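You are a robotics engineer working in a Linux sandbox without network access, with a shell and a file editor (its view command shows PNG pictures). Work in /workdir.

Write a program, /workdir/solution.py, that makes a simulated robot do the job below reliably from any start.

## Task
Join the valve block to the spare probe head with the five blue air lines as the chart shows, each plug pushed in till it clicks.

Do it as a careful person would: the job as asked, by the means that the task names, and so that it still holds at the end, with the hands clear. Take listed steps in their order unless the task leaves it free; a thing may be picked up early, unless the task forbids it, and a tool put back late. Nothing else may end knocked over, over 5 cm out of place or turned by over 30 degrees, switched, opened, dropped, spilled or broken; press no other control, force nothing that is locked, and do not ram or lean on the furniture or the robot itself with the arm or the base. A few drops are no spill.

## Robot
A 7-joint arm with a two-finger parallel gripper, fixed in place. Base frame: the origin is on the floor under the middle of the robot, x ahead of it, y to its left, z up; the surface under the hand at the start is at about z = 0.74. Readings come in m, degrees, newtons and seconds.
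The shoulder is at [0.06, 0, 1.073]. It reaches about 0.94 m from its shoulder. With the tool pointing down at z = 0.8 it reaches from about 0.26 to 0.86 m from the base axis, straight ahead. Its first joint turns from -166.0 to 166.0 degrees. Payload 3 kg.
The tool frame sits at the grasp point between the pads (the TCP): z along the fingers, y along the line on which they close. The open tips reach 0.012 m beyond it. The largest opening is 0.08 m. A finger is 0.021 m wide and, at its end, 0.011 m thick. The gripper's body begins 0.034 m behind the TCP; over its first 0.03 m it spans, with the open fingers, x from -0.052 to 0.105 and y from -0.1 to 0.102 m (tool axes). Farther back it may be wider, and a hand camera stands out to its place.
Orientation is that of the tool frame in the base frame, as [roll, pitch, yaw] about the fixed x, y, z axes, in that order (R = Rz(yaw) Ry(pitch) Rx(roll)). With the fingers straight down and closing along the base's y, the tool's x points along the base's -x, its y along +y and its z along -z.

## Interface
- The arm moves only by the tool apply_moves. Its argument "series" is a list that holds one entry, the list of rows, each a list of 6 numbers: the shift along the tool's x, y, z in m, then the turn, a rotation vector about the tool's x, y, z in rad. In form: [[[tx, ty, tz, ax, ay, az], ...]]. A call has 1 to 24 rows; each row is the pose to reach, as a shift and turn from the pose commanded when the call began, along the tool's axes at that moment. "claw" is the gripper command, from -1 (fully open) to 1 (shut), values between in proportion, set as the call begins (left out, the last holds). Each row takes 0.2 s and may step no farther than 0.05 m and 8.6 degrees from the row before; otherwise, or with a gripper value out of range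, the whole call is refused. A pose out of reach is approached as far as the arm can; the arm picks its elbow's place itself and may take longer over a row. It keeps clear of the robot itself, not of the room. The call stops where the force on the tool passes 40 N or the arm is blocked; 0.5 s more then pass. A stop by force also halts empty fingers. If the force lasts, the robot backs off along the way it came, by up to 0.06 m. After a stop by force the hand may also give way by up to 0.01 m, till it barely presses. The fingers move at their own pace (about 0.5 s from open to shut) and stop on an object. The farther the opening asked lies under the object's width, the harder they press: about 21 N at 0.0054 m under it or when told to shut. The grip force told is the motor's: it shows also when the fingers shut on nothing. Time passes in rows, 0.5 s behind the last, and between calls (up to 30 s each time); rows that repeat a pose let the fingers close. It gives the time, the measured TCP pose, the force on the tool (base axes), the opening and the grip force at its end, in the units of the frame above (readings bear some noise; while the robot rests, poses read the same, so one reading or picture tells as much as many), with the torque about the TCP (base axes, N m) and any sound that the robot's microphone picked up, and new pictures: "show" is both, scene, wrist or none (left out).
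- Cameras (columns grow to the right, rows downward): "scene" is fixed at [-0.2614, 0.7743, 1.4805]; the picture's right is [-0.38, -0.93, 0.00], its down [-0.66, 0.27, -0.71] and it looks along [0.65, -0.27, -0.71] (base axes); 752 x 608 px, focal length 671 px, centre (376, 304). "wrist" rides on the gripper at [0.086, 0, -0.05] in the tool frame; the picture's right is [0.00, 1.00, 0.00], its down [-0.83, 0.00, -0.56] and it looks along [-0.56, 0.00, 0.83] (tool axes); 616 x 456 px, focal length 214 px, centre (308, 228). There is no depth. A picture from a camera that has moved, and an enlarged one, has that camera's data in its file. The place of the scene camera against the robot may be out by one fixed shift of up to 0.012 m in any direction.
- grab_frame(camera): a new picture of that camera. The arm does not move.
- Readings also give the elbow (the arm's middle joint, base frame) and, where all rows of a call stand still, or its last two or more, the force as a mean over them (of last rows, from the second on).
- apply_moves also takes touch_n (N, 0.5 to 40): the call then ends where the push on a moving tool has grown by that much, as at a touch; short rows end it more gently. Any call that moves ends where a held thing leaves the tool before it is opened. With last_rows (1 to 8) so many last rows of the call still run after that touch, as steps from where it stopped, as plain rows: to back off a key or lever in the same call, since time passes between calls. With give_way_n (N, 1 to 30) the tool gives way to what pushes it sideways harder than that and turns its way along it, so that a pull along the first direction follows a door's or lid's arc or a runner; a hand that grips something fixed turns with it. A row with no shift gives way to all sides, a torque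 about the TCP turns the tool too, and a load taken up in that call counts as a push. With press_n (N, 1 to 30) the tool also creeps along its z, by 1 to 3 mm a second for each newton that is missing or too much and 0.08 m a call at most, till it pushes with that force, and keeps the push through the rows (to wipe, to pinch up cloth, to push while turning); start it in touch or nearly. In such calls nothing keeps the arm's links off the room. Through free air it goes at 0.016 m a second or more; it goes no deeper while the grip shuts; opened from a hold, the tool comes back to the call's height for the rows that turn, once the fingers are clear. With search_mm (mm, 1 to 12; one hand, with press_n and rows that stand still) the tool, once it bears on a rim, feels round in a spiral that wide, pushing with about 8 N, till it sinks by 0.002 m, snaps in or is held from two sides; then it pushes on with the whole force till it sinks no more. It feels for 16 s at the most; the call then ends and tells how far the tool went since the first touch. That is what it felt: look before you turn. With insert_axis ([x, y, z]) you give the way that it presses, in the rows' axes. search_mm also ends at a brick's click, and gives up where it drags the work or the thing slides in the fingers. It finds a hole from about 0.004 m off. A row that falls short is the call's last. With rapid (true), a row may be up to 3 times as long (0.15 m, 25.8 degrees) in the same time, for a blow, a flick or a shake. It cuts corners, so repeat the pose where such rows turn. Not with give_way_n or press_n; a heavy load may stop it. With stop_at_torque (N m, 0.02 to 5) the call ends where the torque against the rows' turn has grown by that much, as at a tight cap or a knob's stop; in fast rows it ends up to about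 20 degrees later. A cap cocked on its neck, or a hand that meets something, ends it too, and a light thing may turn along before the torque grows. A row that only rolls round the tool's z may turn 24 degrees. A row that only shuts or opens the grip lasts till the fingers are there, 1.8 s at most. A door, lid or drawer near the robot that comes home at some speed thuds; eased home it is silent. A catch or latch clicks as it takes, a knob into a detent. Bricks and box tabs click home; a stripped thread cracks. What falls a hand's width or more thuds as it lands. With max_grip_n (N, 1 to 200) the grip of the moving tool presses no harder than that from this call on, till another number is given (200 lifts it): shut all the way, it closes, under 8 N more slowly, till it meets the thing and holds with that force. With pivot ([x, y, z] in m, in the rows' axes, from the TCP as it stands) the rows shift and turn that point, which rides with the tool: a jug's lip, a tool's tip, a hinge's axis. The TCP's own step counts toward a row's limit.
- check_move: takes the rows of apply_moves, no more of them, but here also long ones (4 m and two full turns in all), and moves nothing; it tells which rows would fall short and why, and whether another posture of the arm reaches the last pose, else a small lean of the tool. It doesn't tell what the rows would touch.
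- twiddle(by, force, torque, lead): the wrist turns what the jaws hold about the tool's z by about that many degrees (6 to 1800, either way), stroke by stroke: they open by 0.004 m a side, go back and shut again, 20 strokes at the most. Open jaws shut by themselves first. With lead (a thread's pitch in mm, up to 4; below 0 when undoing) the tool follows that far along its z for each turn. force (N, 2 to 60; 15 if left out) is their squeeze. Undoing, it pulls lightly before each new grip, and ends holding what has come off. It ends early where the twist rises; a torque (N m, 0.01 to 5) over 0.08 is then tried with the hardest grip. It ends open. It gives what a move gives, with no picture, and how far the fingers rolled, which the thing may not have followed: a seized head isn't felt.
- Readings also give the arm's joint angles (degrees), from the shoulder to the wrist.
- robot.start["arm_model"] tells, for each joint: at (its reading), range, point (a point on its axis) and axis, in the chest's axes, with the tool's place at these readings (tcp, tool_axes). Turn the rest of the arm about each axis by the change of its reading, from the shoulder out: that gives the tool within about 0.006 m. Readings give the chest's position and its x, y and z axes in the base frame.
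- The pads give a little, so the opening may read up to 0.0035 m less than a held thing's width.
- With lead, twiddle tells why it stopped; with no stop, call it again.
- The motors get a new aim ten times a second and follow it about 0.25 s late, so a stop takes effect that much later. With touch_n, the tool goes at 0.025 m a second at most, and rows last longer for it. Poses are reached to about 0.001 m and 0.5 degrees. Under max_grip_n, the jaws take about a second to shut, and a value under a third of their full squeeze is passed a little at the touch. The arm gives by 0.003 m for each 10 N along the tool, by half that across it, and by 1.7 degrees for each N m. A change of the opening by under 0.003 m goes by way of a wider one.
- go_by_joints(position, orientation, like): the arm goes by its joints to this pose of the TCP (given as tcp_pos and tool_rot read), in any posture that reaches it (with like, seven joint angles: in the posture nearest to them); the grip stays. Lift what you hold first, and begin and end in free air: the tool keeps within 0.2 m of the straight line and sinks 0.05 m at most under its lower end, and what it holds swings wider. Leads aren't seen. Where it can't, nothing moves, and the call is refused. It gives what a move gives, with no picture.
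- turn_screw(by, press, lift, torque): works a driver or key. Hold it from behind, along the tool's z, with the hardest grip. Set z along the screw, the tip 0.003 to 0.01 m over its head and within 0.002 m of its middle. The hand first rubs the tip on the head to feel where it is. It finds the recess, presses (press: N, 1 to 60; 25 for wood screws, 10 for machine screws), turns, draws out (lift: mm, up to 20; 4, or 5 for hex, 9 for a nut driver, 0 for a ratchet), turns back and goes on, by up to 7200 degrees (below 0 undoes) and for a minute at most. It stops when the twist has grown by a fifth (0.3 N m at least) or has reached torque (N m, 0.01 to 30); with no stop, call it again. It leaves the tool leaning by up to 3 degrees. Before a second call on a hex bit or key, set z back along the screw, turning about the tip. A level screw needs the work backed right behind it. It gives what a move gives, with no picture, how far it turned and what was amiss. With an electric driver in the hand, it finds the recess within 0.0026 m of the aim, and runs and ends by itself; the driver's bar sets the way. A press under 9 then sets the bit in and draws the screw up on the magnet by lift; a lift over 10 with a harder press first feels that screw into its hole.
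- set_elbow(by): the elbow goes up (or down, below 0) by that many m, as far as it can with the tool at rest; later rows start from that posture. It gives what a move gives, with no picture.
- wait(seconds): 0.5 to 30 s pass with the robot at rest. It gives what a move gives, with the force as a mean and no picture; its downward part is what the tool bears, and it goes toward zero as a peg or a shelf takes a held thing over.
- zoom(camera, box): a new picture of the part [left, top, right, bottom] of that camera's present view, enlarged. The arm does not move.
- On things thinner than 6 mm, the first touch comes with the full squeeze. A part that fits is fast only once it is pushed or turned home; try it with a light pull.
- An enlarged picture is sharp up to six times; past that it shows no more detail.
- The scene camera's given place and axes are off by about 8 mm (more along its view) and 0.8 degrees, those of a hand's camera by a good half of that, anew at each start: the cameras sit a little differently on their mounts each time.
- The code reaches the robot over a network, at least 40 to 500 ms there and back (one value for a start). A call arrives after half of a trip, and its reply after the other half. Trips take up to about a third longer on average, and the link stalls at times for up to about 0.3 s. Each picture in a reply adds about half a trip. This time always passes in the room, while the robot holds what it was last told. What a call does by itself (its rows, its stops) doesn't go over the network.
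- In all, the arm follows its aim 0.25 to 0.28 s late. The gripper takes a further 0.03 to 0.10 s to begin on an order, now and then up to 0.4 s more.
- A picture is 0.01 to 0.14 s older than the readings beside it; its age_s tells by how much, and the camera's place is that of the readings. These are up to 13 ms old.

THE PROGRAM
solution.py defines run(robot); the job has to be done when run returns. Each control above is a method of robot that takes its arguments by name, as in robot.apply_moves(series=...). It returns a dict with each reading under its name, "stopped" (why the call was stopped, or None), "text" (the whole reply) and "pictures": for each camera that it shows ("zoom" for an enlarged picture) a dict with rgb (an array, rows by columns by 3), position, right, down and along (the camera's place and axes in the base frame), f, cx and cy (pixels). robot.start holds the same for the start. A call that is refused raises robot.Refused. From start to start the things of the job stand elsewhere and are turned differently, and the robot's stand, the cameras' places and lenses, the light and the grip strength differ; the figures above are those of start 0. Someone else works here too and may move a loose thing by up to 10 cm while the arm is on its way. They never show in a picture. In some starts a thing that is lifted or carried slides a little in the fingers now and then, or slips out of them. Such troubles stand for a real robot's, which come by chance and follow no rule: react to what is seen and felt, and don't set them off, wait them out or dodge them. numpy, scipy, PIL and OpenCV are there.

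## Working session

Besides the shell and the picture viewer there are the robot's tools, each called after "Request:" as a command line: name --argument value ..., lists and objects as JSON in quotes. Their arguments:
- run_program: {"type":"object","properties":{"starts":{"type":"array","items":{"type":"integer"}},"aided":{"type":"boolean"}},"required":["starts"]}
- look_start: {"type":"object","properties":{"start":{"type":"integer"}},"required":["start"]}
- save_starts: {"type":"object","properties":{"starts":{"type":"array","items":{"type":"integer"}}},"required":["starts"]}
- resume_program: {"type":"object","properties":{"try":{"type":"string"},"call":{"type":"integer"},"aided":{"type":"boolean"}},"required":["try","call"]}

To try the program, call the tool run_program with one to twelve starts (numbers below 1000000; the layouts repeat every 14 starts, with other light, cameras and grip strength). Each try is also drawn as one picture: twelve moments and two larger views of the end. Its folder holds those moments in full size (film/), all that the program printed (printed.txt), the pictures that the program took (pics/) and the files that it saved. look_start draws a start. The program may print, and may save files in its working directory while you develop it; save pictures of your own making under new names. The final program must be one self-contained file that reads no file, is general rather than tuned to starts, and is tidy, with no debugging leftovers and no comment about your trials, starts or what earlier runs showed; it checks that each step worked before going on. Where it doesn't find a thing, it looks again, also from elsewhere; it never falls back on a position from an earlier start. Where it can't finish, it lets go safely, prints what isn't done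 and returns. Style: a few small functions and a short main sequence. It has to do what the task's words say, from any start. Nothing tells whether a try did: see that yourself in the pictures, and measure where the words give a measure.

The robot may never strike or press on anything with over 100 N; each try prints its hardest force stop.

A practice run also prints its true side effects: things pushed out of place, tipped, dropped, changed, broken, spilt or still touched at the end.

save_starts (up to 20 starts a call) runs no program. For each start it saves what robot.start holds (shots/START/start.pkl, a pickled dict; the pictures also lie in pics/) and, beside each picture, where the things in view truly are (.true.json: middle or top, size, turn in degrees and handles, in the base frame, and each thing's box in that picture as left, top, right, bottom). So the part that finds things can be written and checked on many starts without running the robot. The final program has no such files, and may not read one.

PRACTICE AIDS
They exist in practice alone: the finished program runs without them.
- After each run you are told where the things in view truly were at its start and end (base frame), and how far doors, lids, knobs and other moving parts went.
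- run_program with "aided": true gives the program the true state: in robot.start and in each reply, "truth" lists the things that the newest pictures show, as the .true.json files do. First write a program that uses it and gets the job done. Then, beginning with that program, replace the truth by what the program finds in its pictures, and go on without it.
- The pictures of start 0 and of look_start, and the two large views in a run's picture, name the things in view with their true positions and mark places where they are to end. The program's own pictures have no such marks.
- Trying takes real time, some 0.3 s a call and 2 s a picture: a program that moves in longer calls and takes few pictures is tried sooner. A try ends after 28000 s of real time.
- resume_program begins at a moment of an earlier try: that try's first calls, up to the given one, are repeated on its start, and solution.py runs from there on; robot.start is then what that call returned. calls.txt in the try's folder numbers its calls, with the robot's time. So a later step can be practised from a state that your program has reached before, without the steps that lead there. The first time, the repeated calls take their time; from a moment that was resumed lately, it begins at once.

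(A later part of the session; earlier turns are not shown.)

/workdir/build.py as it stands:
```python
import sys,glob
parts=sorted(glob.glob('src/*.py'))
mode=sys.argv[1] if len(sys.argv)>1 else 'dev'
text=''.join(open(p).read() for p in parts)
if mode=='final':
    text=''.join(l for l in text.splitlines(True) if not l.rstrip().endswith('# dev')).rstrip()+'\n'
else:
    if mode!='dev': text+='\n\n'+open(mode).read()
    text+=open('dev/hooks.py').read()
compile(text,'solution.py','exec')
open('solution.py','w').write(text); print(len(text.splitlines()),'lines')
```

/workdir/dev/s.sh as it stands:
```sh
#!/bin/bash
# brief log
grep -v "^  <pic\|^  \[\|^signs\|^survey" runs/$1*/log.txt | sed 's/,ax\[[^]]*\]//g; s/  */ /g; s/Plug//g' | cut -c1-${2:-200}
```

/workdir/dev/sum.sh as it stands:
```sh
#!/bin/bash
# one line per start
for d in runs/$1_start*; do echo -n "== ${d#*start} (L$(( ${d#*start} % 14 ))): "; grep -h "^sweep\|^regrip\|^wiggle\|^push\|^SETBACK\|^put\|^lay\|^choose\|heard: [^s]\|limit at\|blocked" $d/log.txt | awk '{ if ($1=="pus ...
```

View /workdir/v/b.png

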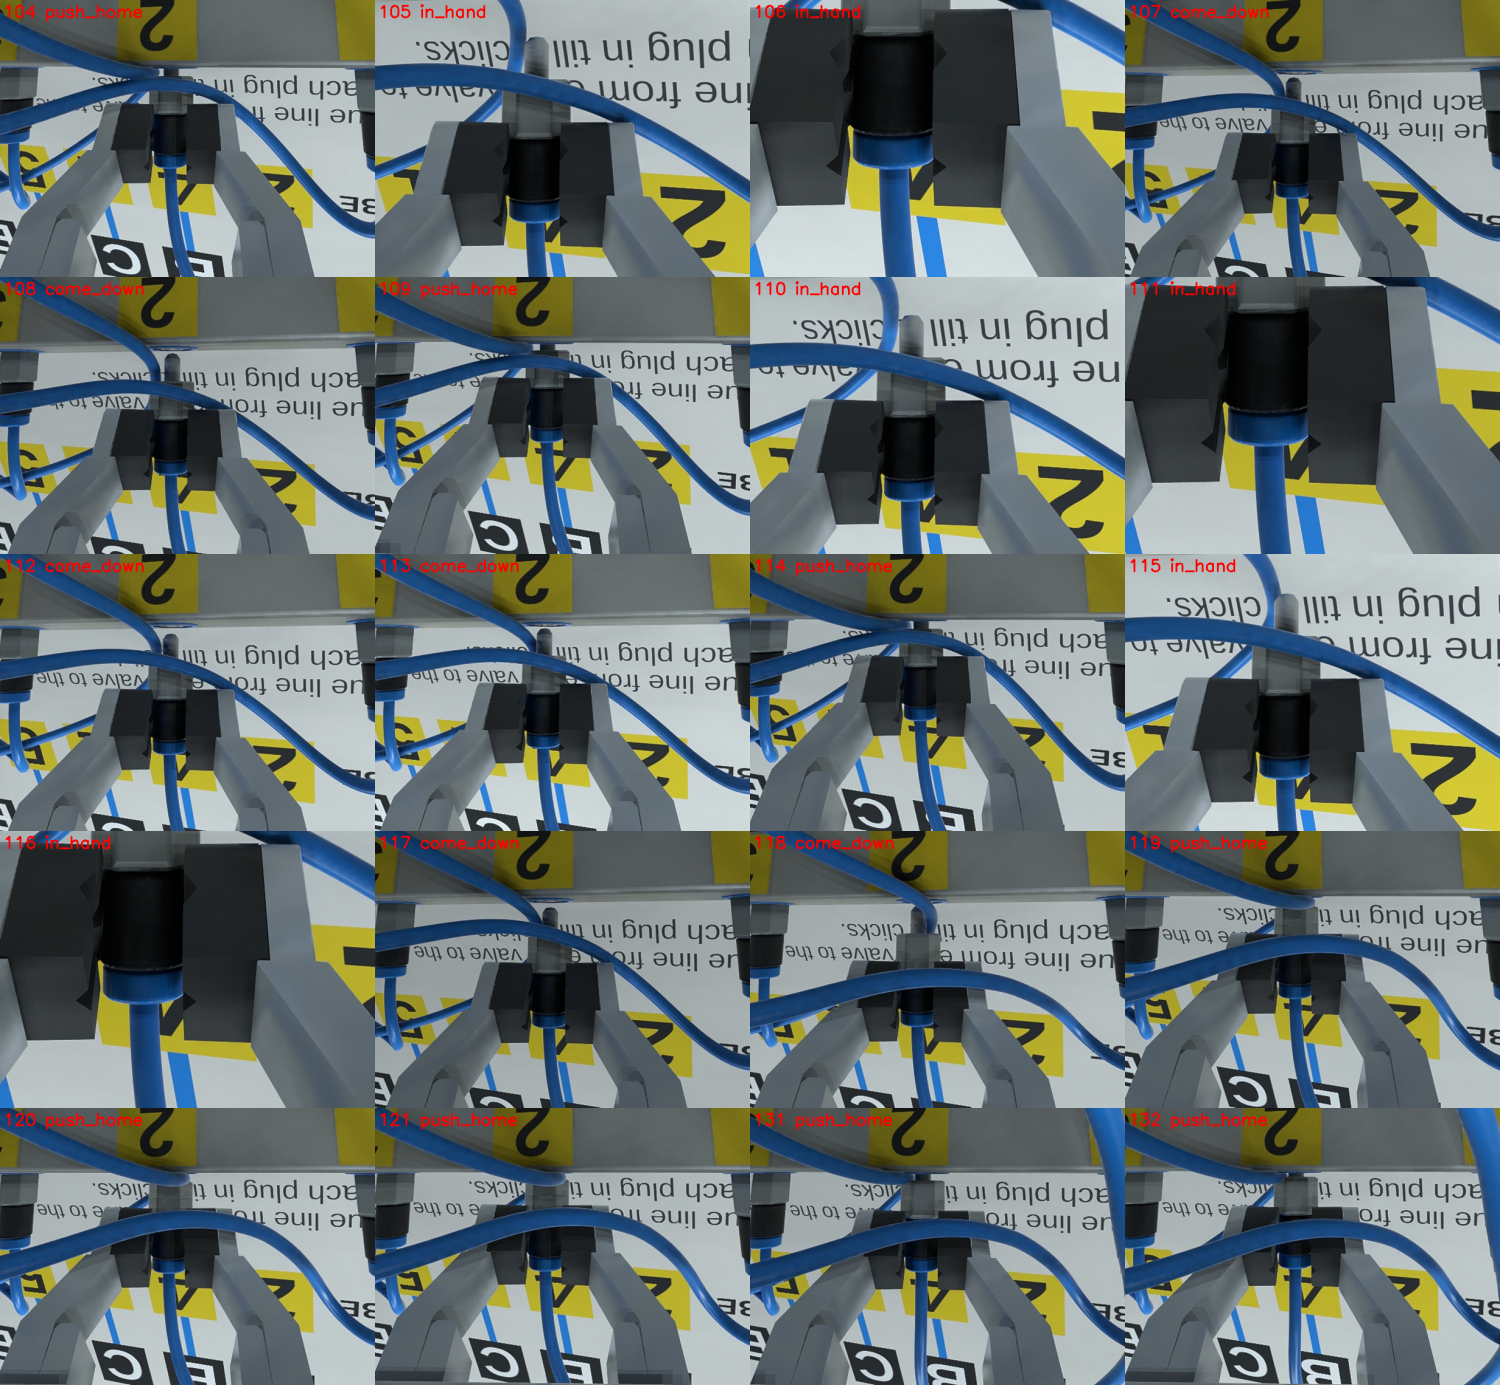

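View /workdir/v/a.png

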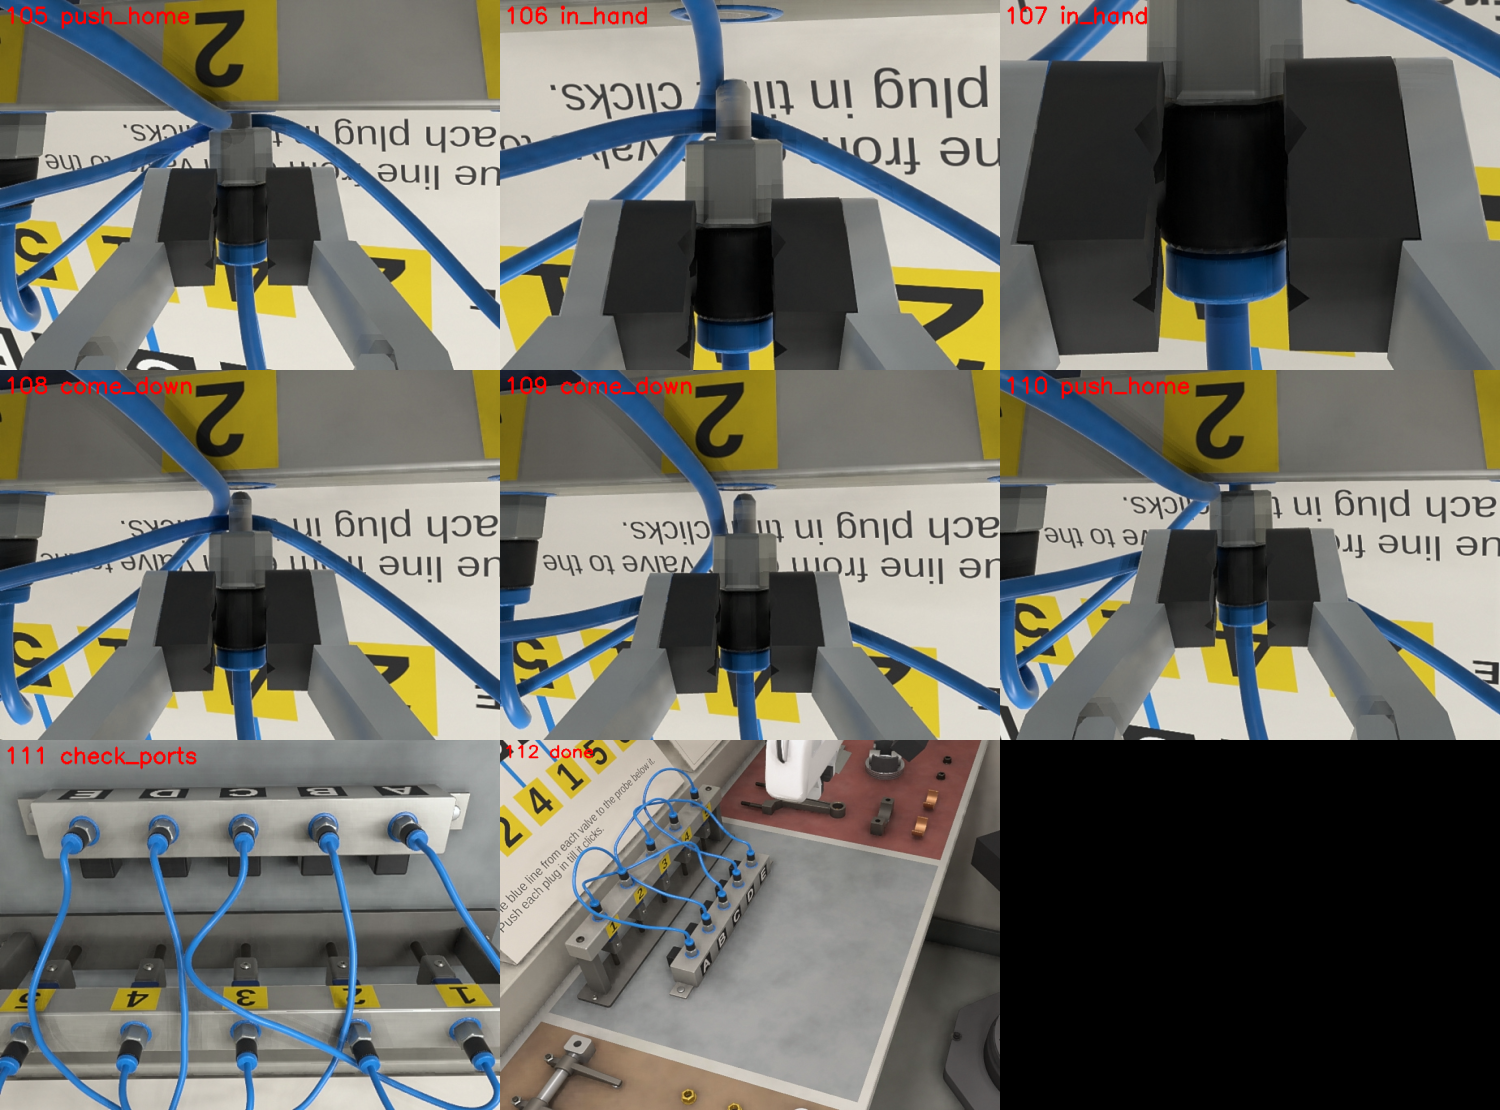

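```bash
cd /workdir; python build.py
```

```text
1275 lines
```

Request:
run_program --starts '[168,169,171,172,173,174,175,176,177,178,179,181]'

```text
start 168: the program ran to its end; ended at 752 s after 465 calls; force stops 0; side effects: none; picture: runs/050_start168/film.png
truly, at the start (base frame, m): blue air line middle [0.216, 0.482, 0.743]; air line plug middle [0.096, 0.602, 0.746], turned 132.0 degrees; air line plug middle [0.33, 0.358, 0.746], turned 126.0 degrees; blue air line middle [0.285, 0.466, 0.743]; air line plug middle [0.179, 0.598, 0.746], turned 126.0 degrees; air line plug middle [0.385, 0.331, 0.746], turned 120.0 degrees; blue air line middle [0.234, 0.566, 0.743]; air line plug middle [0.12, 0.69, 0.746], turned 130.0 degrees; air line plug middle [0.345, 0.438, 0.746], turned 124.0 degrees; blue air line middle [0.275, 0.612, 0.743]; air line plug middle [0.152, 0.728, 0.746], turned 134.0 degrees; air line plug middle [0.393, 0.492, 0.746], turned 128.0 degrees; blue air line middle [0.295, 0.654, 0.743]; air line plug middle [0.168, 0.765, 0.746], turned 136.0 degrees; air line plug middle [0.418, 0.539, 0.746], turned 130.0 degrees
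truly, at the end (base frame, m): blue air line middle [0.338, 0.777, 0.885]; air line plug middle [0.392, 0.761, 0.861], turned 92.0 degrees; air line plug middle [0.302, 0.716, 0.785], turned -165.0 degrees; blue air line middle [0.473, 0.659, 0.879]; air line plug middle [0.527, 0.624, 0.862], turned 92.0 degrees; air line plug middle [0.404, 0.614, 0.785], turned -165.0 degrees; blue air line middle [0.423, 0.717, 0.873]; air line plug middle [0.483, 0.67, 0.861], turned 89.0 degrees; air line plug middle [0.336, 0.682, 0.785], turned -164.0 degrees; blue air line middle [0.461, 0.668, 0.873]; air line plug middle [0.437, 0.715, 0.862], turned 89.0 degrees; air line plug middle [0.438, 0.58, 0.785], turned -174.0 degrees; blue air line middle [0.379, 0.711, 0.867]; air line plug middle [0.37, 0.648, 0.785], turned 26.0 degrees; air line plug middle [0.347, 0.806, 0.861], turned -92.0 degrees; spring retainer middle [0.033, 0.689, 0.757], turned -45.0 degrees
All five lines are joined.
real time 797

start 169: the program ran to its end; ended at 812 s after 467 calls; force stops 0; side effects: none; picture: runs/050_start169/film.png
truly, at the start (base frame, m): blue air line middle [0.052, 0.526, 0.743]; air line plug middle [-0.068, 0.644, 0.746], turned 133.0 degrees; air line plug middle [0.169, 0.404, 0.746], turned 127.0 degrees; blue air line middle [0.112, 0.51, 0.743]; air line plug middle [-0.005, 0.632, 0.746], turned 131.0 degrees; air line plug middle [0.225, 0.384, 0.746], turned 125.0 degrees; blue air line middle [0.135, 0.551, 0.743]; air line plug middle [0.014, 0.669, 0.746], turned 133.0 degrees; air line plug middle [0.252, 0.429, 0.746], turned 127.0 degrees; blue air line middle [0.126, 0.643, 0.743]; air line plug middle [0.031,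 0.782, 0.746], turned 121.0 degrees; air line plug middle [0.215, 0.5, 0.746], turned 116.0 degrees; blue air line middle [0.2, 0.619, 0.743]; air line plug middle [0.079, 0.737, 0.746], turned 132.0 degrees; air line plug middle [0.316, 0.496, 0.746], turned 127.0 degrees; spring retainer middle [-0.109, 0.689, 0.757], turned -45.0 degrees
truly, at the end (base frame, m): blue air line middle [0.199, 0.777, 0.885]; air line plug middle [0.25, 0.76, 0.862], turned 90.0 degrees; air line plug middle [0.161, 0.716, 0.785], turned -168.0 degrees; blue air line middle [0.271, 0.717, 0.877]; air line plug middle [0.341, 0.67, 0.861], turned 88.0 degrees; air line plug middle [0.195, 0.682, 0.785], turned -158.0 degrees; blue air line middle [0.329, 0.663, 0.88]; air line plug middle [0.386, 0.625, 0.861], turned 95.0 degrees; air line plug middle [0.263, 0.614, 0.785], turned -133.0 degrees; blue air line middle [0.336, 0.65, 0.871]; air line plug middle [0.296, 0.715, 0.861], turned 89.0 degrees; air line plug middle [0.297, 0.58, 0.785], turned -159.0 degrees; blue air line middle [0.245, 0.735, 0.871]; air line plug middle [0.205, 0.806, 0.861], turned 90.0 degrees; air line plug middle [0.229, 0.648, 0.785], turned -158.0 degrees; spring retainer middle [-0.109, 0.689, 0.757], turned -45.0 degrees
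All five lines are joined.
real time 822

start 171: the program ran to its end; ended at 1108 s after 686 calls; force stops 0; side effects: none; picture: runs/050_start171/film.png
truly, at the start (base frame, m): blue air line middle [0.356, 0.266, 0.743]; air line plug middle [0.353, 0.435, 0.746], turned 90.0 degrees; air line plug middle [0.356, 0.097, 0.746], turned 85.0 degrees; blue air line middle [0.319, 0.174, 0.743]; air line plug middle [0.319, 0.343, 0.746], turned 87.0 degrees; air line plug middle [0.313, 0.005, 0.746], turned 81.0 degrees; blue air line middle [0.448, 0.136, 0.762]; air line plug middle [0.574, 0.224, 0.753], turned 167.0 degrees; air line plug middle [0.369, -0.002, 0.746], turned 39.0 degrees; blue air line middle [0.418, 0.19, 0.743]; air line plug middle [0.411, 0.359, 0.746], turned 90.0 degrees; air line plug middle [0.42, 0.021, 0.746], turned 85.0 degrees; blue air line middle [0.44, 0.258, 0.743]; air line plug middle [0.431, 0.426, 0.746], turned 90.0 degrees; air line plug middle [0.443, 0.089, 0.746], turned 84.0 degrees; air line chart middle [0.777, 0.197, 0.953], turned -90.0 degrees
truly, at the end (base frame, m): blue air line middle [0.596, 0.214, 0.872]; air line plug middle [0.614, 0.133, 0.862], turned 153.0 degrees; air line plug middle [0.52, 0.245, 0.785], turned 174.0 degrees; blue air line middle [0.589, 0.311, 0.884]; air line plug middle [0.615, 0.261, 0.861], turned 47.0 degrees; air line plug middle [0.52, 0.293, 0.785], turned 153.0 degrees; blue air line middle [0.605, 0.127, 0.877]; air line plug middle [0.615, 0.069, 0.861], turned 0.0 degrees; air line plug middle [0.52, 0.149, 0.786], turned 165.0 degrees; blue air line middle [0.555, 0.245, 0.841]; air line plug middle [0.614, 0.325, 0.862],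 turned 161.0 degrees; air line plug middle [0.52, 0.197, 0.785], turned -94.0 degrees; blue air line middle [0.6, 0.124, 0.867]; air line plug middle [0.615, 0.197, 0.861], turned 47.0 degrees; air line plug middle [0.52, 0.101, 0.785], turned 149.0 degrees; spring retainer middle [0.31, 0.464, 0.757], turned -90.0 degrees
Line E-3: the plug did not click.
All five lines are joined.
real time 1049

start 172: the program ran to its end; ended at 741 s after 445 calls; force stops 0; side effects: none; picture: runs/050_start172/film.png
truly, at the start (base frame, m): blue air line middle [0.153, 0.475, 0.743]; air line plug middle [0.032, 0.593, 0.746], turned 133.0 degrees; air line plug middle [0.27, 0.353, 0.746], turned 127.0 degrees; blue air line middle [0.207, 0.475, 0.743]; air line plug middle [0.081, 0.588, 0.746], turned 135.0 degrees; air line plug middle [0.328, 0.357, 0.746], turned 129.0 degrees; blue air line middle [0.22, 0.52, 0.743]; air line plug middle [0.097, 0.636, 0.746], turned 134.0 degrees; air line plug middle [0.339, 0.4, 0.746], turned 128.0 degrees; blue air line middle [0.271, 0.519, 0.743]; air line plug middle [0.148, 0.634, 0.746], turned 134.0 degrees; air line plug middle [0.39, 0.399, 0.746], turned 128.0 degrees; blue air line middle [0.228, 0.583, 0.743]; air line plug middle [0.096, 0.687, 0.746], turned 139.0 degrees; air line plug middle [0.357, 0.473, 0.746], turned 133.0 degrees; rod cap middle [0.447, 0.296, 0.754], turned -45.0 degrees
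truly, at the end (base frame, m): blue air line middle [0.38, 0.68, 0.873]; air line plug middle [0.447, 0.635, 0.861], turned 96.0 degrees; air line plug middle [0.301, 0.647, 0.785], turned -167.0 degrees; blue air line middle [0.437, 0.626, 0.876]; air line plug middle [0.369, 0.579, 0.785], turned 12.0 degrees; air line plug middle [0.493, 0.589, 0.861], turned -90.0 degrees; blue air line middle [0.318, 0.75, 0.872]; air line plug middle [0.357, 0.725, 0.861], turned 86.0 degrees; air line plug middle [0.267, 0.681, 0.785], turned -168.0 degrees; blue air line middle [0.342, 0.715, 0.871]; air line plug middle [0.311, 0.77, 0.861], turned 41.0 degrees; air line plug middle [0.335, 0.613, 0.785], turned -144.0 degrees; blue air line middle [0.442, 0.618, 0.868]; air line plug middle [0.402, 0.545, 0.786], turned 13.0 degrees; air line plug middle [0.402, 0.68, 0.861], turned -88.0 degrees; spring retainer middle [-0.003, 0.653, 0.757], turned -45.0 degrees
All five lines are joined.
real time 733

start 173: the program ran to its end; ended at 850 s after 505 calls; force stops 0; side effects: none; picture: runs/050_start173/film.png
truly, at the start (base frame, m): blue air line middle [0.066, 0.501, 0.743]; air line plug middle [-0.037, 0.633, 0.746], turned 132.0 degrees; air line plug middle [0.156, 0.361, 0.746], turned 124.0 degrees; blue air line middle [0.133, 0.407, 0.744]; air line plug middle [0.024, 0.535, 0.747], turned -12.0 degrees; air line plug middle [0.242, 0.279, 0.746], turned 88.0 degrees; blue air line middle [0.132, 0.48, 0.743]; air line plug middle [0.01, 0.598, 0.746], turned 133.0 degrees; air line plug middle [0.249, 0.359, 0.746], turned 123.0 degrees; blue air line middle [0.192, 0.467, 0.743]; air line plug middle [0.069, 0.583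, 0.746], turned 134.0 degrees; air line plug middle [0.31, 0.347, 0.746], turned 128.0 degrees; blue air line middle [0.248, 0.521, 0.743]; air line plug middle [0.116, 0.627, 0.746], turned 143.0 degrees; air line plug middle [0.38, 0.415, 0.746], turned 143.0 degrees; rod cap middle [0.34, 0.261, 0.754], turned -45.0 degrees
truly, at the end (base frame, m): blue air line middle [0.27, 0.642, 0.875]; air line plug middle [0.341, 0.599, 0.861], turned 88.0 degrees; air line plug middle [0.195, 0.611, 0.785], turned -148.0 degrees; blue air line middle [0.327, 0.588, 0.884]; air line plug middle [0.386, 0.554, 0.861], turned 144.0 degrees; air line plug middle [0.263, 0.544, 0.785], turned -165.0 degrees; blue air line middle [0.242, 0.682, 0.867]; air line plug middle [0.161, 0.645, 0.785], turned 38.0 degrees; air line plug middle [0.25, 0.69, 0.862], turned -151.0 degrees; blue air line middle [0.333, 0.569, 0.874]; air line plug middle [0.295, 0.644, 0.862], turned 77.0 degrees; air line plug middle [0.297, 0.51, 0.785], turned -165.0 degrees; blue air line middle [0.243, 0.668, 0.869]; air line plug middle [0.205, 0.735, 0.861], turned 87.0 degrees; air line plug middle [0.228, 0.577, 0.785], turned -142.0 degrees; spring retainer middle [-0.109, 0.618, 0.757], turned -45.0 degrees
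All five lines are joined.
real time 869

start 174: the program ran to its end; ended at 786 s after 485 calls; force stops 0; side effects: none; picture: runs/050_start174/film.png
truly, at the start (base frame, m): blue air line middle [0.056, 0.447, 0.743]; air line plug middle [-0.064, 0.566, 0.746], turned 132.0 degrees; air line plug middle [0.171, 0.324, 0.746], turned 127.0 degrees; blue air line middle [0.116, 0.453, 0.743]; air line plug middle [-0.004, 0.572, 0.746], turned 132.0 degrees; air line plug middle [0.232, 0.331, 0.746], turned 127.0 degrees; blue air line middle [0.15, 0.492, 0.743]; air line plug middle [0.017, 0.596, 0.746], turned 138.0 degrees; air line plug middle [0.279, 0.384, 0.746], turned 131.0 degrees; blue air line middle [0.093, 0.576, 0.743]; air line plug middle [-0.027, 0.695, 0.746], turned 133.0 degrees; air line plug middle [0.207, 0.452, 0.746], turned 124.0 degrees; blue air line middle [0.123, 0.608, 0.743]; air line plug middle [0.013, 0.736, 0.746], turned 128.0 degrees; air line plug middle [0.229, 0.477, 0.746], turned 122.0 degrees; rod cap middle [0.305, 0.296, 0.754], turned -45.0 degrees
truly, at the end (base frame, m): blue air line middle [0.239, 0.682, 0.873]; air line plug middle [0.306, 0.635, 0.862], turned 92.0 degrees; air line plug middle [0.16, 0.647, 0.785], turned -163.0 degrees; blue air line middle [0.297, 0.627, 0.879]; air line plug middle [0.351, 0.589, 0.861], turned 90.0 degrees; air line plug middle [0.228, 0.579, 0.786], turned -162.0 degrees; blue air line middle [0.167, 0.751, 0.868]; air line plug middle [0.125, 0.681, 0.785], turned 18.0 degrees; air line plug middle [0.215, 0.725, 0.861], turned -94.0 degrees; blue air line middle [0.218, 0.709, 0.866]; air line plug middle [0.17, 0.771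, 0.862], turned 87.0 degrees; air line plug middle [0.194, 0.613, 0.785], turned -142.0 degrees; blue air line middle [0.303, 0.617, 0.87]; air line plug middle [0.261, 0.545, 0.785], turned 10.0 degrees; air line plug middle [0.261, 0.68, 0.862], turned -88.0 degrees; spring retainer middle [-0.144, 0.653, 0.757], turned -45.0 degrees
Line E-3: the plug is unclear from close by.
All five lines are joined.
real time 797

start 175: the program ran to its end; ended at 803 s after 466 calls; force stops 0; side effects: none; picture: runs/050_start175/film.png
truly, at the start (base frame, m): blue air line middle [0.136, 0.428, 0.743]; air line plug middle [0.016, 0.548, 0.746], turned 132.0 degrees; air line plug middle [0.251, 0.305, 0.746], turned 127.0 degrees; blue air line middle [0.228, 0.423, 0.744]; air line plug middle [0.105, 0.536, 0.746], turned 3.0 degrees; air line plug middle [0.358, 0.315, 0.746], turned 103.0 degrees; blue air line middle [0.159, 0.498, 0.744]; air line plug middle [0.029, 0.605, 0.746], turned 122.0 degrees; air line plug middle [0.291, 0.4, 0.747], turned -24.0 degrees; blue air line middle [0.241, 0.499, 0.743]; air line plug middle [0.12, 0.617, 0.746], turned 132.0 degrees; air line plug middle [0.357, 0.377, 0.746], turned 127.0 degrees; blue air line middle [0.244, 0.559, 0.743]; air line plug middle [0.131, 0.684, 0.746], turned 129.0 degrees; air line plug middle [0.353, 0.43, 0.746], turned 123.0 degrees; rod cap middle [0.411, 0.261, 0.754], turned -45.0 degrees
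truly, at the end (base frame, m): blue air line middle [0.343, 0.644, 0.873]; air line plug middle [0.412, 0.599, 0.862], turned 90.0 degrees; air line plug middle [0.265, 0.611, 0.785], turned -160.0 degrees; blue air line middle [0.273, 0.706, 0.885]; air line plug middle [0.321, 0.69, 0.861], turned 94.0 degrees; air line plug middle [0.231, 0.646, 0.785], turned -173.0 degrees; blue air line middle [0.402, 0.593, 0.873]; air line plug middle [0.333, 0.543, 0.785], turned 36.0 degrees; air line plug middle [0.457, 0.554, 0.862], turned -91.0 degrees; blue air line middle [0.409, 0.584, 0.866]; air line plug middle [0.367, 0.645, 0.861], turned 89.0 degrees; air line plug middle [0.367, 0.509, 0.785], turned -161.0 degrees; blue air line middle [0.315, 0.664, 0.871]; air line plug middle [0.276, 0.735, 0.861], turned 93.0 degrees; air line plug middle [0.299, 0.577, 0.785], turned -154.0 degrees; spring retainer middle [-0.038, 0.618, 0.757], turned -45.0 degrees
All five lines are joined.
real time 810

start 176: the program ran to its end; ended at 781 s after 474 calls; force stops 0; side effects: none; picture: runs/050_start176/film.png
truly, at the start (base frame, m): blue air line middle [0.112, 0.369, 0.743]; air line plug middle [-0.007, 0.489, 0.746], turned 132.0 degrees; air line plug middle [0.226, 0.245, 0.746], turned 126.0 degrees; blue air line middle [0.116, 0.445, 0.743]; air line plug middle [-0.008, 0.559, 0.746], turned 134.0 degrees; air line plug middle [0.236, 0.326, 0.746], turned 129.0 degrees; blue air line middle [0.132, 0.48, 0.743]; air line plug middle [0.01, 0.598, 0.746], turned 132.0 degrees; air line plug middle [0.249, 0.359, 0.746], turned 123.0 degrees; blue air line middle [0.169, 0.507, 0.743]; air line plug middle [0.05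, 0.627, 0.746], turned 132.0 degrees; air line plug middle [0.283, 0.383, 0.746], turned 126.0 degrees; blue air line middle [0.142, 0.564, 0.743]; air line plug middle [0.015, 0.676, 0.746], turned 135.0 degrees; air line plug middle [0.264, 0.447, 0.746], turned 130.0 degrees; spring retainer middle [-0.109, 0.618, 0.757], turned -45.0 degrees
truly, at the end (base frame, m): blue air line middle [0.274, 0.644, 0.873]; air line plug middle [0.341, 0.599, 0.861], turned 79.0 degrees; air line plug middle [0.195, 0.611, 0.785], turned -169.0 degrees; blue air line middle [0.332, 0.593, 0.874]; air line plug middle [0.263, 0.544, 0.785], turned 30.0 degrees; air line plug middle [0.386, 0.554, 0.861], turned -102.0 degrees; blue air line middle [0.208, 0.713, 0.877]; air line plug middle [0.251, 0.69, 0.861], turned 104.0 degrees; air line plug middle [0.161, 0.645, 0.785], turned -166.0 degrees; blue air line middle [0.337, 0.585, 0.867]; air line plug middle [0.296, 0.644, 0.861], turned 85.0 degrees; air line plug middle [0.297, 0.51, 0.785], turned -167.0 degrees; blue air line middle [0.249, 0.664, 0.88]; air line plug middle [0.229, 0.577, 0.785], turned 30.0 degrees; air line plug middle [0.205, 0.735, 0.861], turned -145.0 degrees; spring retainer middle [-0.109, 0.618, 0.757], turned -45.0 degrees
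All five lines are joined.
real time 791

start 177: the program ran to its end; ended at 923 s after 490 calls; force stops 0; side effects: none; picture: runs/050_start177/film.png
truly, at the start (base frame, m): blue air line middle [0.06, 0.445, 0.743]; air line plug middle [-0.062, 0.562, 0.746], turned 133.0 degrees; air line plug middle [0.178, 0.325, 0.746], turned 128.0 degrees; blue air line middle [0.081, 0.471, 0.743]; air line plug middle [-0.04, 0.589, 0.746], turned 133.0 degrees; air line plug middle [0.197, 0.349, 0.746], turned 127.0 degrees; blue air line middle [0.075, 0.538, 0.743]; air line plug middle [-0.046, 0.655, 0.746], turned 133.0 degrees; air line plug middle [0.193, 0.417, 0.746], turned 127.0 degrees; blue air line middle [0.137, 0.512, 0.743]; air line plug middle [0.021, 0.635, 0.746], turned 130.0 degrees; air line plug middle [0.248, 0.385, 0.746], turned 125.0 degrees; blue air line middle [0.168, 0.552, 0.743]; air line plug middle [0.057, 0.68, 0.746], turned 128.0 degrees; air line plug middle [0.275, 0.421, 0.746], turned 122.0 degrees; spring retainer middle [-0.144, 0.653, 0.757], turned -45.0 degrees
truly, at the end (base frame, m): blue air line middle [0.183, 0.743, 0.876]; air line plug middle [0.215, 0.725, 0.862], turned 29.0 degrees; air line plug middle [0.125, 0.681, 0.785], turned -158.0 degrees; blue air line middle [0.238, 0.682, 0.874]; air line plug middle [0.16, 0.647, 0.785], turned 17.0 degrees; air line plug middle [0.306, 0.635, 0.861], turned -92.0 degrees; blue air line middle [0.294, 0.628, 0.875]; air line plug middle [0.227, 0.579, 0.785], turned 29.0 degrees; air line plug middle [0.351, 0.589, 0.861], turned -78.0 degrees; blue air line middle [0.302, 0.619, 0.867]; air line plug middle [0.26,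 0.68, 0.861], turned 90.0 degrees; air line plug middle [0.261, 0.545, 0.785], turned -167.0 degrees; blue air line middle [0.206, 0.707, 0.869]; air line plug middle [0.17, 0.77, 0.861], turned 88.0 degrees; air line plug middle [0.193, 0.613, 0.785], turned -148.0 degrees; spring retainer middle [-0.144, 0.653, 0.757], turned -45.0 degrees
All five lines are joined.
real time 859

start 178: the program ran to its end; ended at 835 s after 468 calls; force stops 0; side effects: none; picture: runs/050_start178/film.png
truly, at the start (base frame, m): blue air line middle [0.075, 0.4, 0.743]; air line plug middle [-0.047, 0.518, 0.746], turned 133.0 degrees; air line plug middle [0.192, 0.279, 0.746], turned 127.0 degrees; blue air line middle [0.067, 0.467, 0.743]; air line plug middle [-0.054, 0.585, 0.746], turned 133.0 degrees; air line plug middle [0.184, 0.345, 0.746], turned 127.0 degrees; blue air line middle [0.131, 0.474, 0.743]; air line plug middle [0.001, 0.582, 0.746], turned 137.0 degrees; air line plug middle [0.257, 0.362, 0.746], turned 132.0 degrees; blue air line middle [0.16, 0.509, 0.743]; air line plug middle [0.039, 0.626, 0.746], turned 132.0 degrees; air line plug middle [0.277, 0.387, 0.746], turned 123.0 degrees; blue air line middle [0.181, 0.56, 0.743]; air line plug middle [0.063, 0.681, 0.746], turned 131.0 degrees; air line plug middle [0.294, 0.435, 0.746], turned 126.0 degrees; piston and rod leaflet middle [0.731, 0.439, 0.953], turned -45.0 degrees
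truly, at the end (base frame, m): blue air line middle [0.281, 0.643, 0.875]; air line plug middle [0.341, 0.599, 0.861], turned 86.0 degrees; air line plug middle [0.194, 0.611, 0.786], turned -172.0 degrees; blue air line middle [0.332, 0.588, 0.88]; air line plug middle [0.386, 0.554, 0.862], turned 89.0 degrees; air line plug middle [0.263, 0.543, 0.785], turned -163.0 degrees; blue air line middle [0.204, 0.711, 0.877]; air line plug middle [0.161, 0.645, 0.785], turned 8.0 degrees; air line plug middle [0.251, 0.69, 0.861], turned -95.0 degrees; blue air line middle [0.327, 0.583, 0.874]; air line plug middle [0.296, 0.644, 0.861], turned 94.0 degrees; air line plug middle [0.296, 0.51, 0.785], turned -168.0 degrees; blue air line middle [0.246, 0.664, 0.87]; air line plug middle [0.205, 0.735, 0.861], turned 88.0 degrees; air line plug middle [0.228, 0.577, 0.786], turned -152.0 degrees; spring retainer middle [-0.109, 0.618, 0.757], turned -45.0 degrees
All five lines are joined.
real time 786

start 179: the program ran to its end; ended at 967 s after 527 calls; force stops 0; side effects: none; picture: runs/050_start179/film.png
truly, at the start (base frame, m): blue air line middle [0.113, 0.498, 0.743]; air line plug middle [-0.012, 0.611, 0.746], turned 135.0 degrees; air line plug middle [0.234, 0.381, 0.746], turned 129.0 degrees; blue air line middle [0.151, 0.591, 0.743]; air line plug middle [0.065, 0.737, 0.747], turned 123.0 degrees; air line plug middle [0.232, 0.443, 0.747], turned 120.0 degrees; blue air line middle [0.238, 0.711, 0.81]; air line plug middle [0.349, 0.81, 0.831], turned 127.0 degrees; air line plug middle [0.178, 0.575, 0.749], turned -17.0 degrees; blue air line middle [0.177, 0.578, 0.744]; air line plug middle [0.036, 0.67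, 0.746], turned 15.0 degrees; air line plug middle [0.312, 0.479, 0.746], turned 92.0 degrees; blue air line middle [0.26, 0.595, 0.743]; air line plug middle [0.143, 0.716, 0.746], turned 131.0 degrees; air line plug middle [0.373, 0.469, 0.746], turned 125.0 degrees; spring retainer middle [-0.038, 0.689, 0.757], turned -45.0 degrees
truly, at the end (base frame, m): blue air line middle [0.282, 0.786, 0.871]; air line plug middle [0.322, 0.761, 0.861], turned 88.0 degrees; air line plug middle [0.232, 0.716, 0.785], turned -164.0 degrees; blue air line middle [0.347, 0.718, 0.872]; air line plug middle [0.412, 0.67, 0.861], turned 106.0 degrees; air line plug middle [0.266, 0.682, 0.786], turned -162.0 degrees; blue air line middle [0.404, 0.663, 0.876]; air line plug middle [0.457, 0.625, 0.861], turned 30.0 degrees; air line plug middle [0.334, 0.615, 0.786], turned -95.0 degrees; blue air line middle [0.307, 0.752, 0.871]; air line plug middle [0.276, 0.806, 0.861], turned 32.0 degrees; air line plug middle [0.3, 0.648, 0.785], turned -139.0 degrees; blue air line middle [0.408, 0.659, 0.871]; air line plug middle [0.368, 0.581, 0.786], turned 16.0 degrees; air line plug middle [0.367, 0.716, 0.862], turned -93.0 degrees; spring retainer middle [-0.038, 0.689, 0.757], turned -45.0 degrees
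Line B-4: the plug has slid in the fingers.
All five lines are joined.
real time 887

start 181: the program ran to its end; ended at 774 s after 474 calls; force stops 0; side effects: none; picture: runs/050_start181/film.png
truly, at the start (base frame, m): blue air line middle [0.017, 0.456, 0.743]; air line plug middle [-0.101, 0.576, 0.746], turned 138.0 degrees; air line plug middle [0.131, 0.331, 0.746], turned 129.0 degrees; blue air line middle [0.049, 0.5, 0.743]; air line plug middle [-0.079, 0.611, 0.746], turned 136.0 degrees; air line plug middle [0.172, 0.384, 0.746], turned 130.0 degrees; blue air line middle [0.02, 0.586, 0.743]; air line plug middle [-0.1, 0.705, 0.746], turned 132.0 degrees; air line plug middle [0.136, 0.463, 0.746], turned 127.0 degrees; blue air line middle [0.15, 0.555, 0.743]; air line plug middle [0.021, 0.662, 0.746], turned 127.0 degrees; air line plug middle [0.275, 0.442, 0.746], turned 114.0 degrees; blue air line middle [0.036, 0.599, 0.746]; air line plug middle [0.007, 0.746, 0.746], turned 134.0 degrees; air line plug middle [-0.041, 0.464, 0.746], turned -135.0 degrees; spring retainer middle [-0.18, 0.689, 0.757], turned -45.0 degrees
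truly, at the end (base frame, m): blue air line middle [0.139, 0.782, 0.875]; air line plug middle [0.18, 0.761, 0.861], turned 32.0 degrees; air line plug middle [0.09, 0.716, 0.785], turned -143.0 degrees; blue air line middle [0.199, 0.715, 0.877]; air line plug middle [0.271, 0.67, 0.861], turned 90.0 degrees; air line plug middle [0.124, 0.682, 0.785], turned -159.0 degrees; blue air line middle [0.267, 0.651, 0.868]; air line plug middle [0.225, 0.715, 0.861], turned 90.0 degrees; air line plug middle [0.226, 0.58, 0.785], turned -166.0 degrees; blue air line middle [0.176, 0.731, 0.875]; air line plug middle [0.135, 0.806, 0.861], turned 91.0 degrees; air line plug middle [0.158, 0.648, 0.785], turned -148.0 degrees; blue air line middle [0.261, 0.663, 0.877]; air line plug middle [0.316, 0.625, 0.861], turned 91.0 degrees; air line plug middle [0.192, 0.614, 0.785], turned -149.0 degrees; spring retainer middle [-0.18, 0.689, 0.757], turned -45.0 degrees
All five lines are joined.
real time 771
```

```bash
cd /workdir; sh dev/sum.sh 050; sh dev/s.sh 050_start171 | grep -n "push\|sweep\|trial\|SETBACK\|held\|choose\|lay\|put" | tail -70
```

```text
== 168 (L0): Dl+ D+ Dl+ D+ Dl+ D+ oput Dl+ D+ oput Dl+ D+ ports ABCDE12345
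== 169 (L1): Dl+ D+ Dl+ D+ Dl+ D+ oput Dl+ D+ oput Dl+ D+ ports ABCDE12345
== 171 (L3): Dl+ Dr+ Dl+ D+ Dl+ D+ oput Dl-------[the plug did not click] put Drput oput Dl+ D+ Drl-+ oput D+ ports ABCDE12345
== 172 (L4): Dl+ D+ Dl+ D+ Dl+ D+ Dl+ D+ oput Dl+ D+ ports ABCDE12345
== 173 (L5): Dl+ D+ Dl+ D+ Dl+ DwvS+ oput Dl+ D--+ oput Dl+ D+ ports ABCDE12345
== 174 (L6): Dlw+ D+ Dl+ D+ Dl+ D+ o[the plug is unclear from close by] oput Dl+ D+ oput Dl+ D+ ports ABCDE12345
== 175 (L7): Dl+ D+ Dl+ D+ Dl+ D+ oput Dl+ D+ oput Dl+ D+ ports ABCDE12345
== 176 (L8): Dl+ D+ Dl+ D+ Dl+ D+ oput Dl+ D+ oput Dl+ D+ ports ABCDE12345
== 177 (L9): Dl+ Dr+ Dl+ D+ Dl+ D+ oput Dl+ D+ oput Dl+ DwvS+ ports ABCDE12345
== 178 (L10): Dl+ D+ Dl+ D+ Dl+ D+ oput Dl+ D+ oput Dl+ D+ ports ABCDE12345
== 179 (L11): oput Dl+ D+ Dl+ D[the plug has slid in the fingers] put D+ Dl+ D+ oput Dl+ Dw+ oput Dl+ D+ ports ABCDE12345
== 181 (L13): Dl+ oput D+ Dl+ D+ Dl+ D+ Dl+ D+ oput Dl+ D+ ports ABCDE12345
21:held (along 2.2 up -10.3 y -0.0 pitch 0.0 s 1.00) slide 1.0322 0
23:trial 0.0 0.0 0
24:push 1.3 0.1 -10.0 17.7 True
25:choose ([ 6. -175. 6.3],az-110,s0.77) direct 8.2072
27:held (along 3.4 up -11.3 y -0.0 pitch 0.2 s 1.00) slide 0.3876 0
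29:trial 0.0 0.0 0
30:push -0.8 -0.0 -9.7 18.3 True
32:choose ([ 183. -206. 6.3],az0,s0.99) direct 11.9222
34:lay ([ -89.9 -173.9 6.3],az-121,s1.00) 0.0179
35:held (along 2.5 up -10.8 y 0.0 pitch -0.1 s 1.00) slide 0.4968 0
37:trial 0.0 0.0 0
38:push -0.6 -0.2 -9.9 23.7 True
39:choose ([ -86. -180. 6.3],az-130,s0.86) direct 8.5
41:held (along 2.4 up -12.1 y -0.0 pitch -0.2 s 1.00) slide 0.9591 0
43:trial 0.0 0.0 0
44:push -0.7 -0.7 -10.4 17.9 True
46:choose ([ 167. -100. 6.3],az0,s1.00) [ 0.169 -0.1 0.0129 0. 0. 0. ] 8.6834
48:put ([ 124.9 -199.7 6.3],az-38,s1.00) [0. 0. 0.06]
49:choose ([ 126. -199. 6.3],az-40,s0.95) direct 11.6372
51:lay ([ 102.9 -197.9 6.3],az-121,s1.00) 0.0163
52:held (along 3.8 up -11.1 y -0.0 pitch -0.0 s 1.00) slide -0.7001 0
54:trial 0.0 0.0 0
55:push 0.6 -0.2 -1.3 10.0 False
56:held (along 3.1 up -11.1 y 0.0 pitch -0.0 s 1.00) slide 0.2484 0
58:trial -2.8 0.0 0
59:push -0.3 0.5 -0.8 10.5 False
60:held (along 3.4 up -11.1 y 0.0 pitch -0.0 s 1.00) slide 0.5421 0
62:trial 2.8 0.0 0
63:push -0.1 0.8 -1.2 10.9 False
64:held (along 3.9 up -11.1 y 0.0 pitch -0.9 s 1.00) slide -0.1666 0
66:trial -5.5 -0.7 0
67:push 0.2 0.2 -1.0 12.9 False
68:held (along 3.8 up -11.1 y 0.0 pitch -0.9 s 1.00) slide 0.2762 0
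70:trial 5.5 0.7 0
71:push 0.3 0.3 -1.3 10.6 False
72:held (along 4.0 up -11.1 y 0.0 pitch 3.9 s 1.00) slide -0.2513 0
74:trial -1.5 2.0 0
75:push -0.4 -0.1 -1.0 8.1 False
76:held (along 3.8 up -11.2 y 0.0 pitch 0.4 s 1.00) slide 0.0471 0
78:trial 1.5 -2.0 0
79:push 1.0 0.2 -1.2 10.5 False
80:SETBACK the plug did not click
81:put ([ 126. -199. 6.3],az-40,s0.95) [-0.25 0. 0.35]
82:choose ([ 139. -197. 6.3],az-40,s0.87) direct 11.5384
85:put ([ -51.1 -196.9 6.3],az159,s1.00) [0. 0. 0.06]
86:choose ([ 99. -77. 6.3],az0,s0.99) [ 0.1133 -0.0779 0.0165 160. 30. 0. ] 8.3151
88:put ([ 96.8 -159.9 6.3],az-26,s1.00) [0. 0. 0.06]
89:choose ([ 98. -159. 6.3],az-30,s0.98) direct 11.6466
91:lay ([ 89.7 -179.9 6.3],az-125,s1.00) 0.018
92:held (along 3.1 up -10.4 y 0.0 pitch -0.1 s 1.00) slide 0.106 0
94:trial 0.0 0.0 0
95:push -0.0 -0.5 -10.0 16.2 True
96:choose ([ 90. -185. 6.3],az-130,s0.99) direct 8.5
98:held (along 2.8 up -10.8 y -0.0 pitch -0.2 s 1.00) slide 0.4395 0
100:trial 0.0 0.0 0
101:push 0.2 -0.1 -10.2 16.7 True
103:choose ([ -57. -203. 6.3],az150,s0.95) direct 11.4578
106:lay ([ 84.2 -172.6 6.3],az-97,s1.00) 0.018
107:held (along 4.6 up -7.8 y 0.0 pitch -0.2 s 1.00) slide -2.6569 0
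109:trial 0.0 0.0 0
110:push 0.8 -0.3 -1.5 14.6 False
111:held (along 1.9 up -7.8 y 0.0 pitch -6.5 s 1.00) slide -0.7833 0
113:trial -2.8 0.0 0
114:push 0.3 0.2 -9.5 18.7 True
115:choose ([ 57. -153. 6.3],az-60,s0.95) [ 0.058 -0.1547 0.0129 -60. 0. 0. ] 5.5
117:put ([ 84.2 -172.6 6.3],az-54,s1.00) [0. 0. 0.06]
118:choose ([ 85. -172. 6.3],az-60,s0.98) direct 8.4985
120:held (along 2.8 up -12.4 y 0.0 pitch -0.4 s 1.00) slide 0.5263 0
122:trial 0.0 0.0 0
123:push -0.5 -0.2 -9.3 14.8 True
```

```bash
cd /workdir; grep -n "<pic\|^push\|SETBACK" runs/050_start171/log.txt | sed -n 78,112p | tr '\n' ';' | cut -c1-1500; grep -n "pick_up\|in_hand\|come_down" runs/050_start171/log.txt | sed -n 1,400p | grep -v "<pic" | awk 'NR>=62 && NR<=78' | cut -c1-200
```

```text
369:  <pic 71 in_hand>;378:push 0.6 -0.2 -1.3 10.0 False;380:  <pic 72 in_hand>;382:  <pic 73 in_hand>;391:push -0.3 0.5 -0.8 10.5 False;393:  <pic 74 in_hand>;395:  <pic 75 in_hand>;404:push -0.1 0.8 -1.2 10.9 False;406:  <pic 76 in_hand>;408:  <pic 77 in_hand>;417:push 0.2 0.2 -1.0 12.9 False;419:  <pic 78 in_hand>;421:  <pic 79 in_hand>;430:push 0.3 0.3 -1.3 10.6 False;432:  <pic 80 in_hand>;434:  <pic 81 in_hand>;443:push -0.4 -0.1 -1.0 8.1 False;445:  <pic 82 in_hand>;447:  <pic 83 in_hand>;456:push 1.0 0.2 -1.2 10.5 False;458:SETBACK the plug did not click;459:  <pic 84 scene>;472:  <pic 85 halves>;473:  <pic 86 halves>;475:  <pic 87 halves>;476:  <pic 88 halves>;480:  <pic 89 close_look>;482:  <pic 90 close_look>;503:  <pic 91 halves>;504:  <pic 92 halves>;506:  <pic 93 halves>;507:  <pic 94 halves>;511:  <pic 95 close_look>;513:  <pic 96 close_look>;529:  <pic 97 halves>;
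641:  [949 pick_up] [ -52.2 -205.4   18.2] [161  38   0] miss 1.1 0.2 F [-0.1 -0.  -0.1] gap 21.6 q [38, 18, 2, 156, 146, 33, 4] el 1.35
642:  [951 pick_up] [ -51.3 -205.6   18.3] [161  38   0] miss 0.2 0.2 F [-0.1 -0.   0.1] gap 11.9 q [38, 18, 2, 156, 146, 33, 4] el 1.35
656:  [983 come_down] [ 0.3 -8.2 75.7] [-94 -39   0] miss 1.5 0.1 F [ 1.2  0.  -0.5] gap 11.6 q [85, 42, -53, 152, -7, -28, 59] el 1.27
670:  [994 come_down] [-1.2 -4.9 76.7] [-94 -38   0] miss 1.1 0.1 F [-0.6 -0.8 -0.4] gap 11.6 q [83, 41, -53, 151, -8, -26, 58] el 1.28
701:  [1032 pick_up] [  57.3 -156.4   34.1] [-60   0   0] miss 1.3 0.1 F [ 0.3  1.1 -0.4] gap 21.6 q [28, 13, -2, 165, 7, 2, -10] el 1.36
703:  [1036 pick_up] [  58.7 -155.8   12.5] [-60   0   0] miss 1.5 0.1 F [-0.3  0.4 -0.5] gap 21.6 q [26, 19, 0, 164, 7, -2, -11] el 1.35
704:  [1038 pick_up] [  58.7 -155.8   12.5] [-60   0   0] miss 1.3 0.1 F [-0.1  0.1  0.2] gap 13.4 q [26, 19, 0, 164, 7, -2, -11] el 1.35
726:  [1063 pick_up] [  84.2 -169.5   39.9] [-59  42   0] miss 2.2 0.4 F [ 0.2 -0.3  0.3] gap 21.9 q [35, 22, -11, 141, -1, 59, -6] el 1.34
728:  [1067 pick_up] [  84.9 -168.2   16.4] [-59  42   0] miss 0.9 0.3 F [-0.8  0.2  0.4] gap 21.9 q [35, 26, -10, 140, 0, 56, -7] el 1.32 stopped in row 12: touch
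729:  [1069 pick_up] [  84.9 -168.1   16.9] [-59  42   0] miss 0.5 0.1 F [0.1 0.  1.9] gap 10.5 q [35, 26, -10, 140, 0, 56, -7] el 1.32
738:  [1079 come_down] [-131.3   81.9  153.6] [-105  -46    0] miss 1.3 0.1 F [-0.1 -0.1  0. ] gap 10.5 q [68, 29, -36, 120, -70, 20, 118] el 1.32
```

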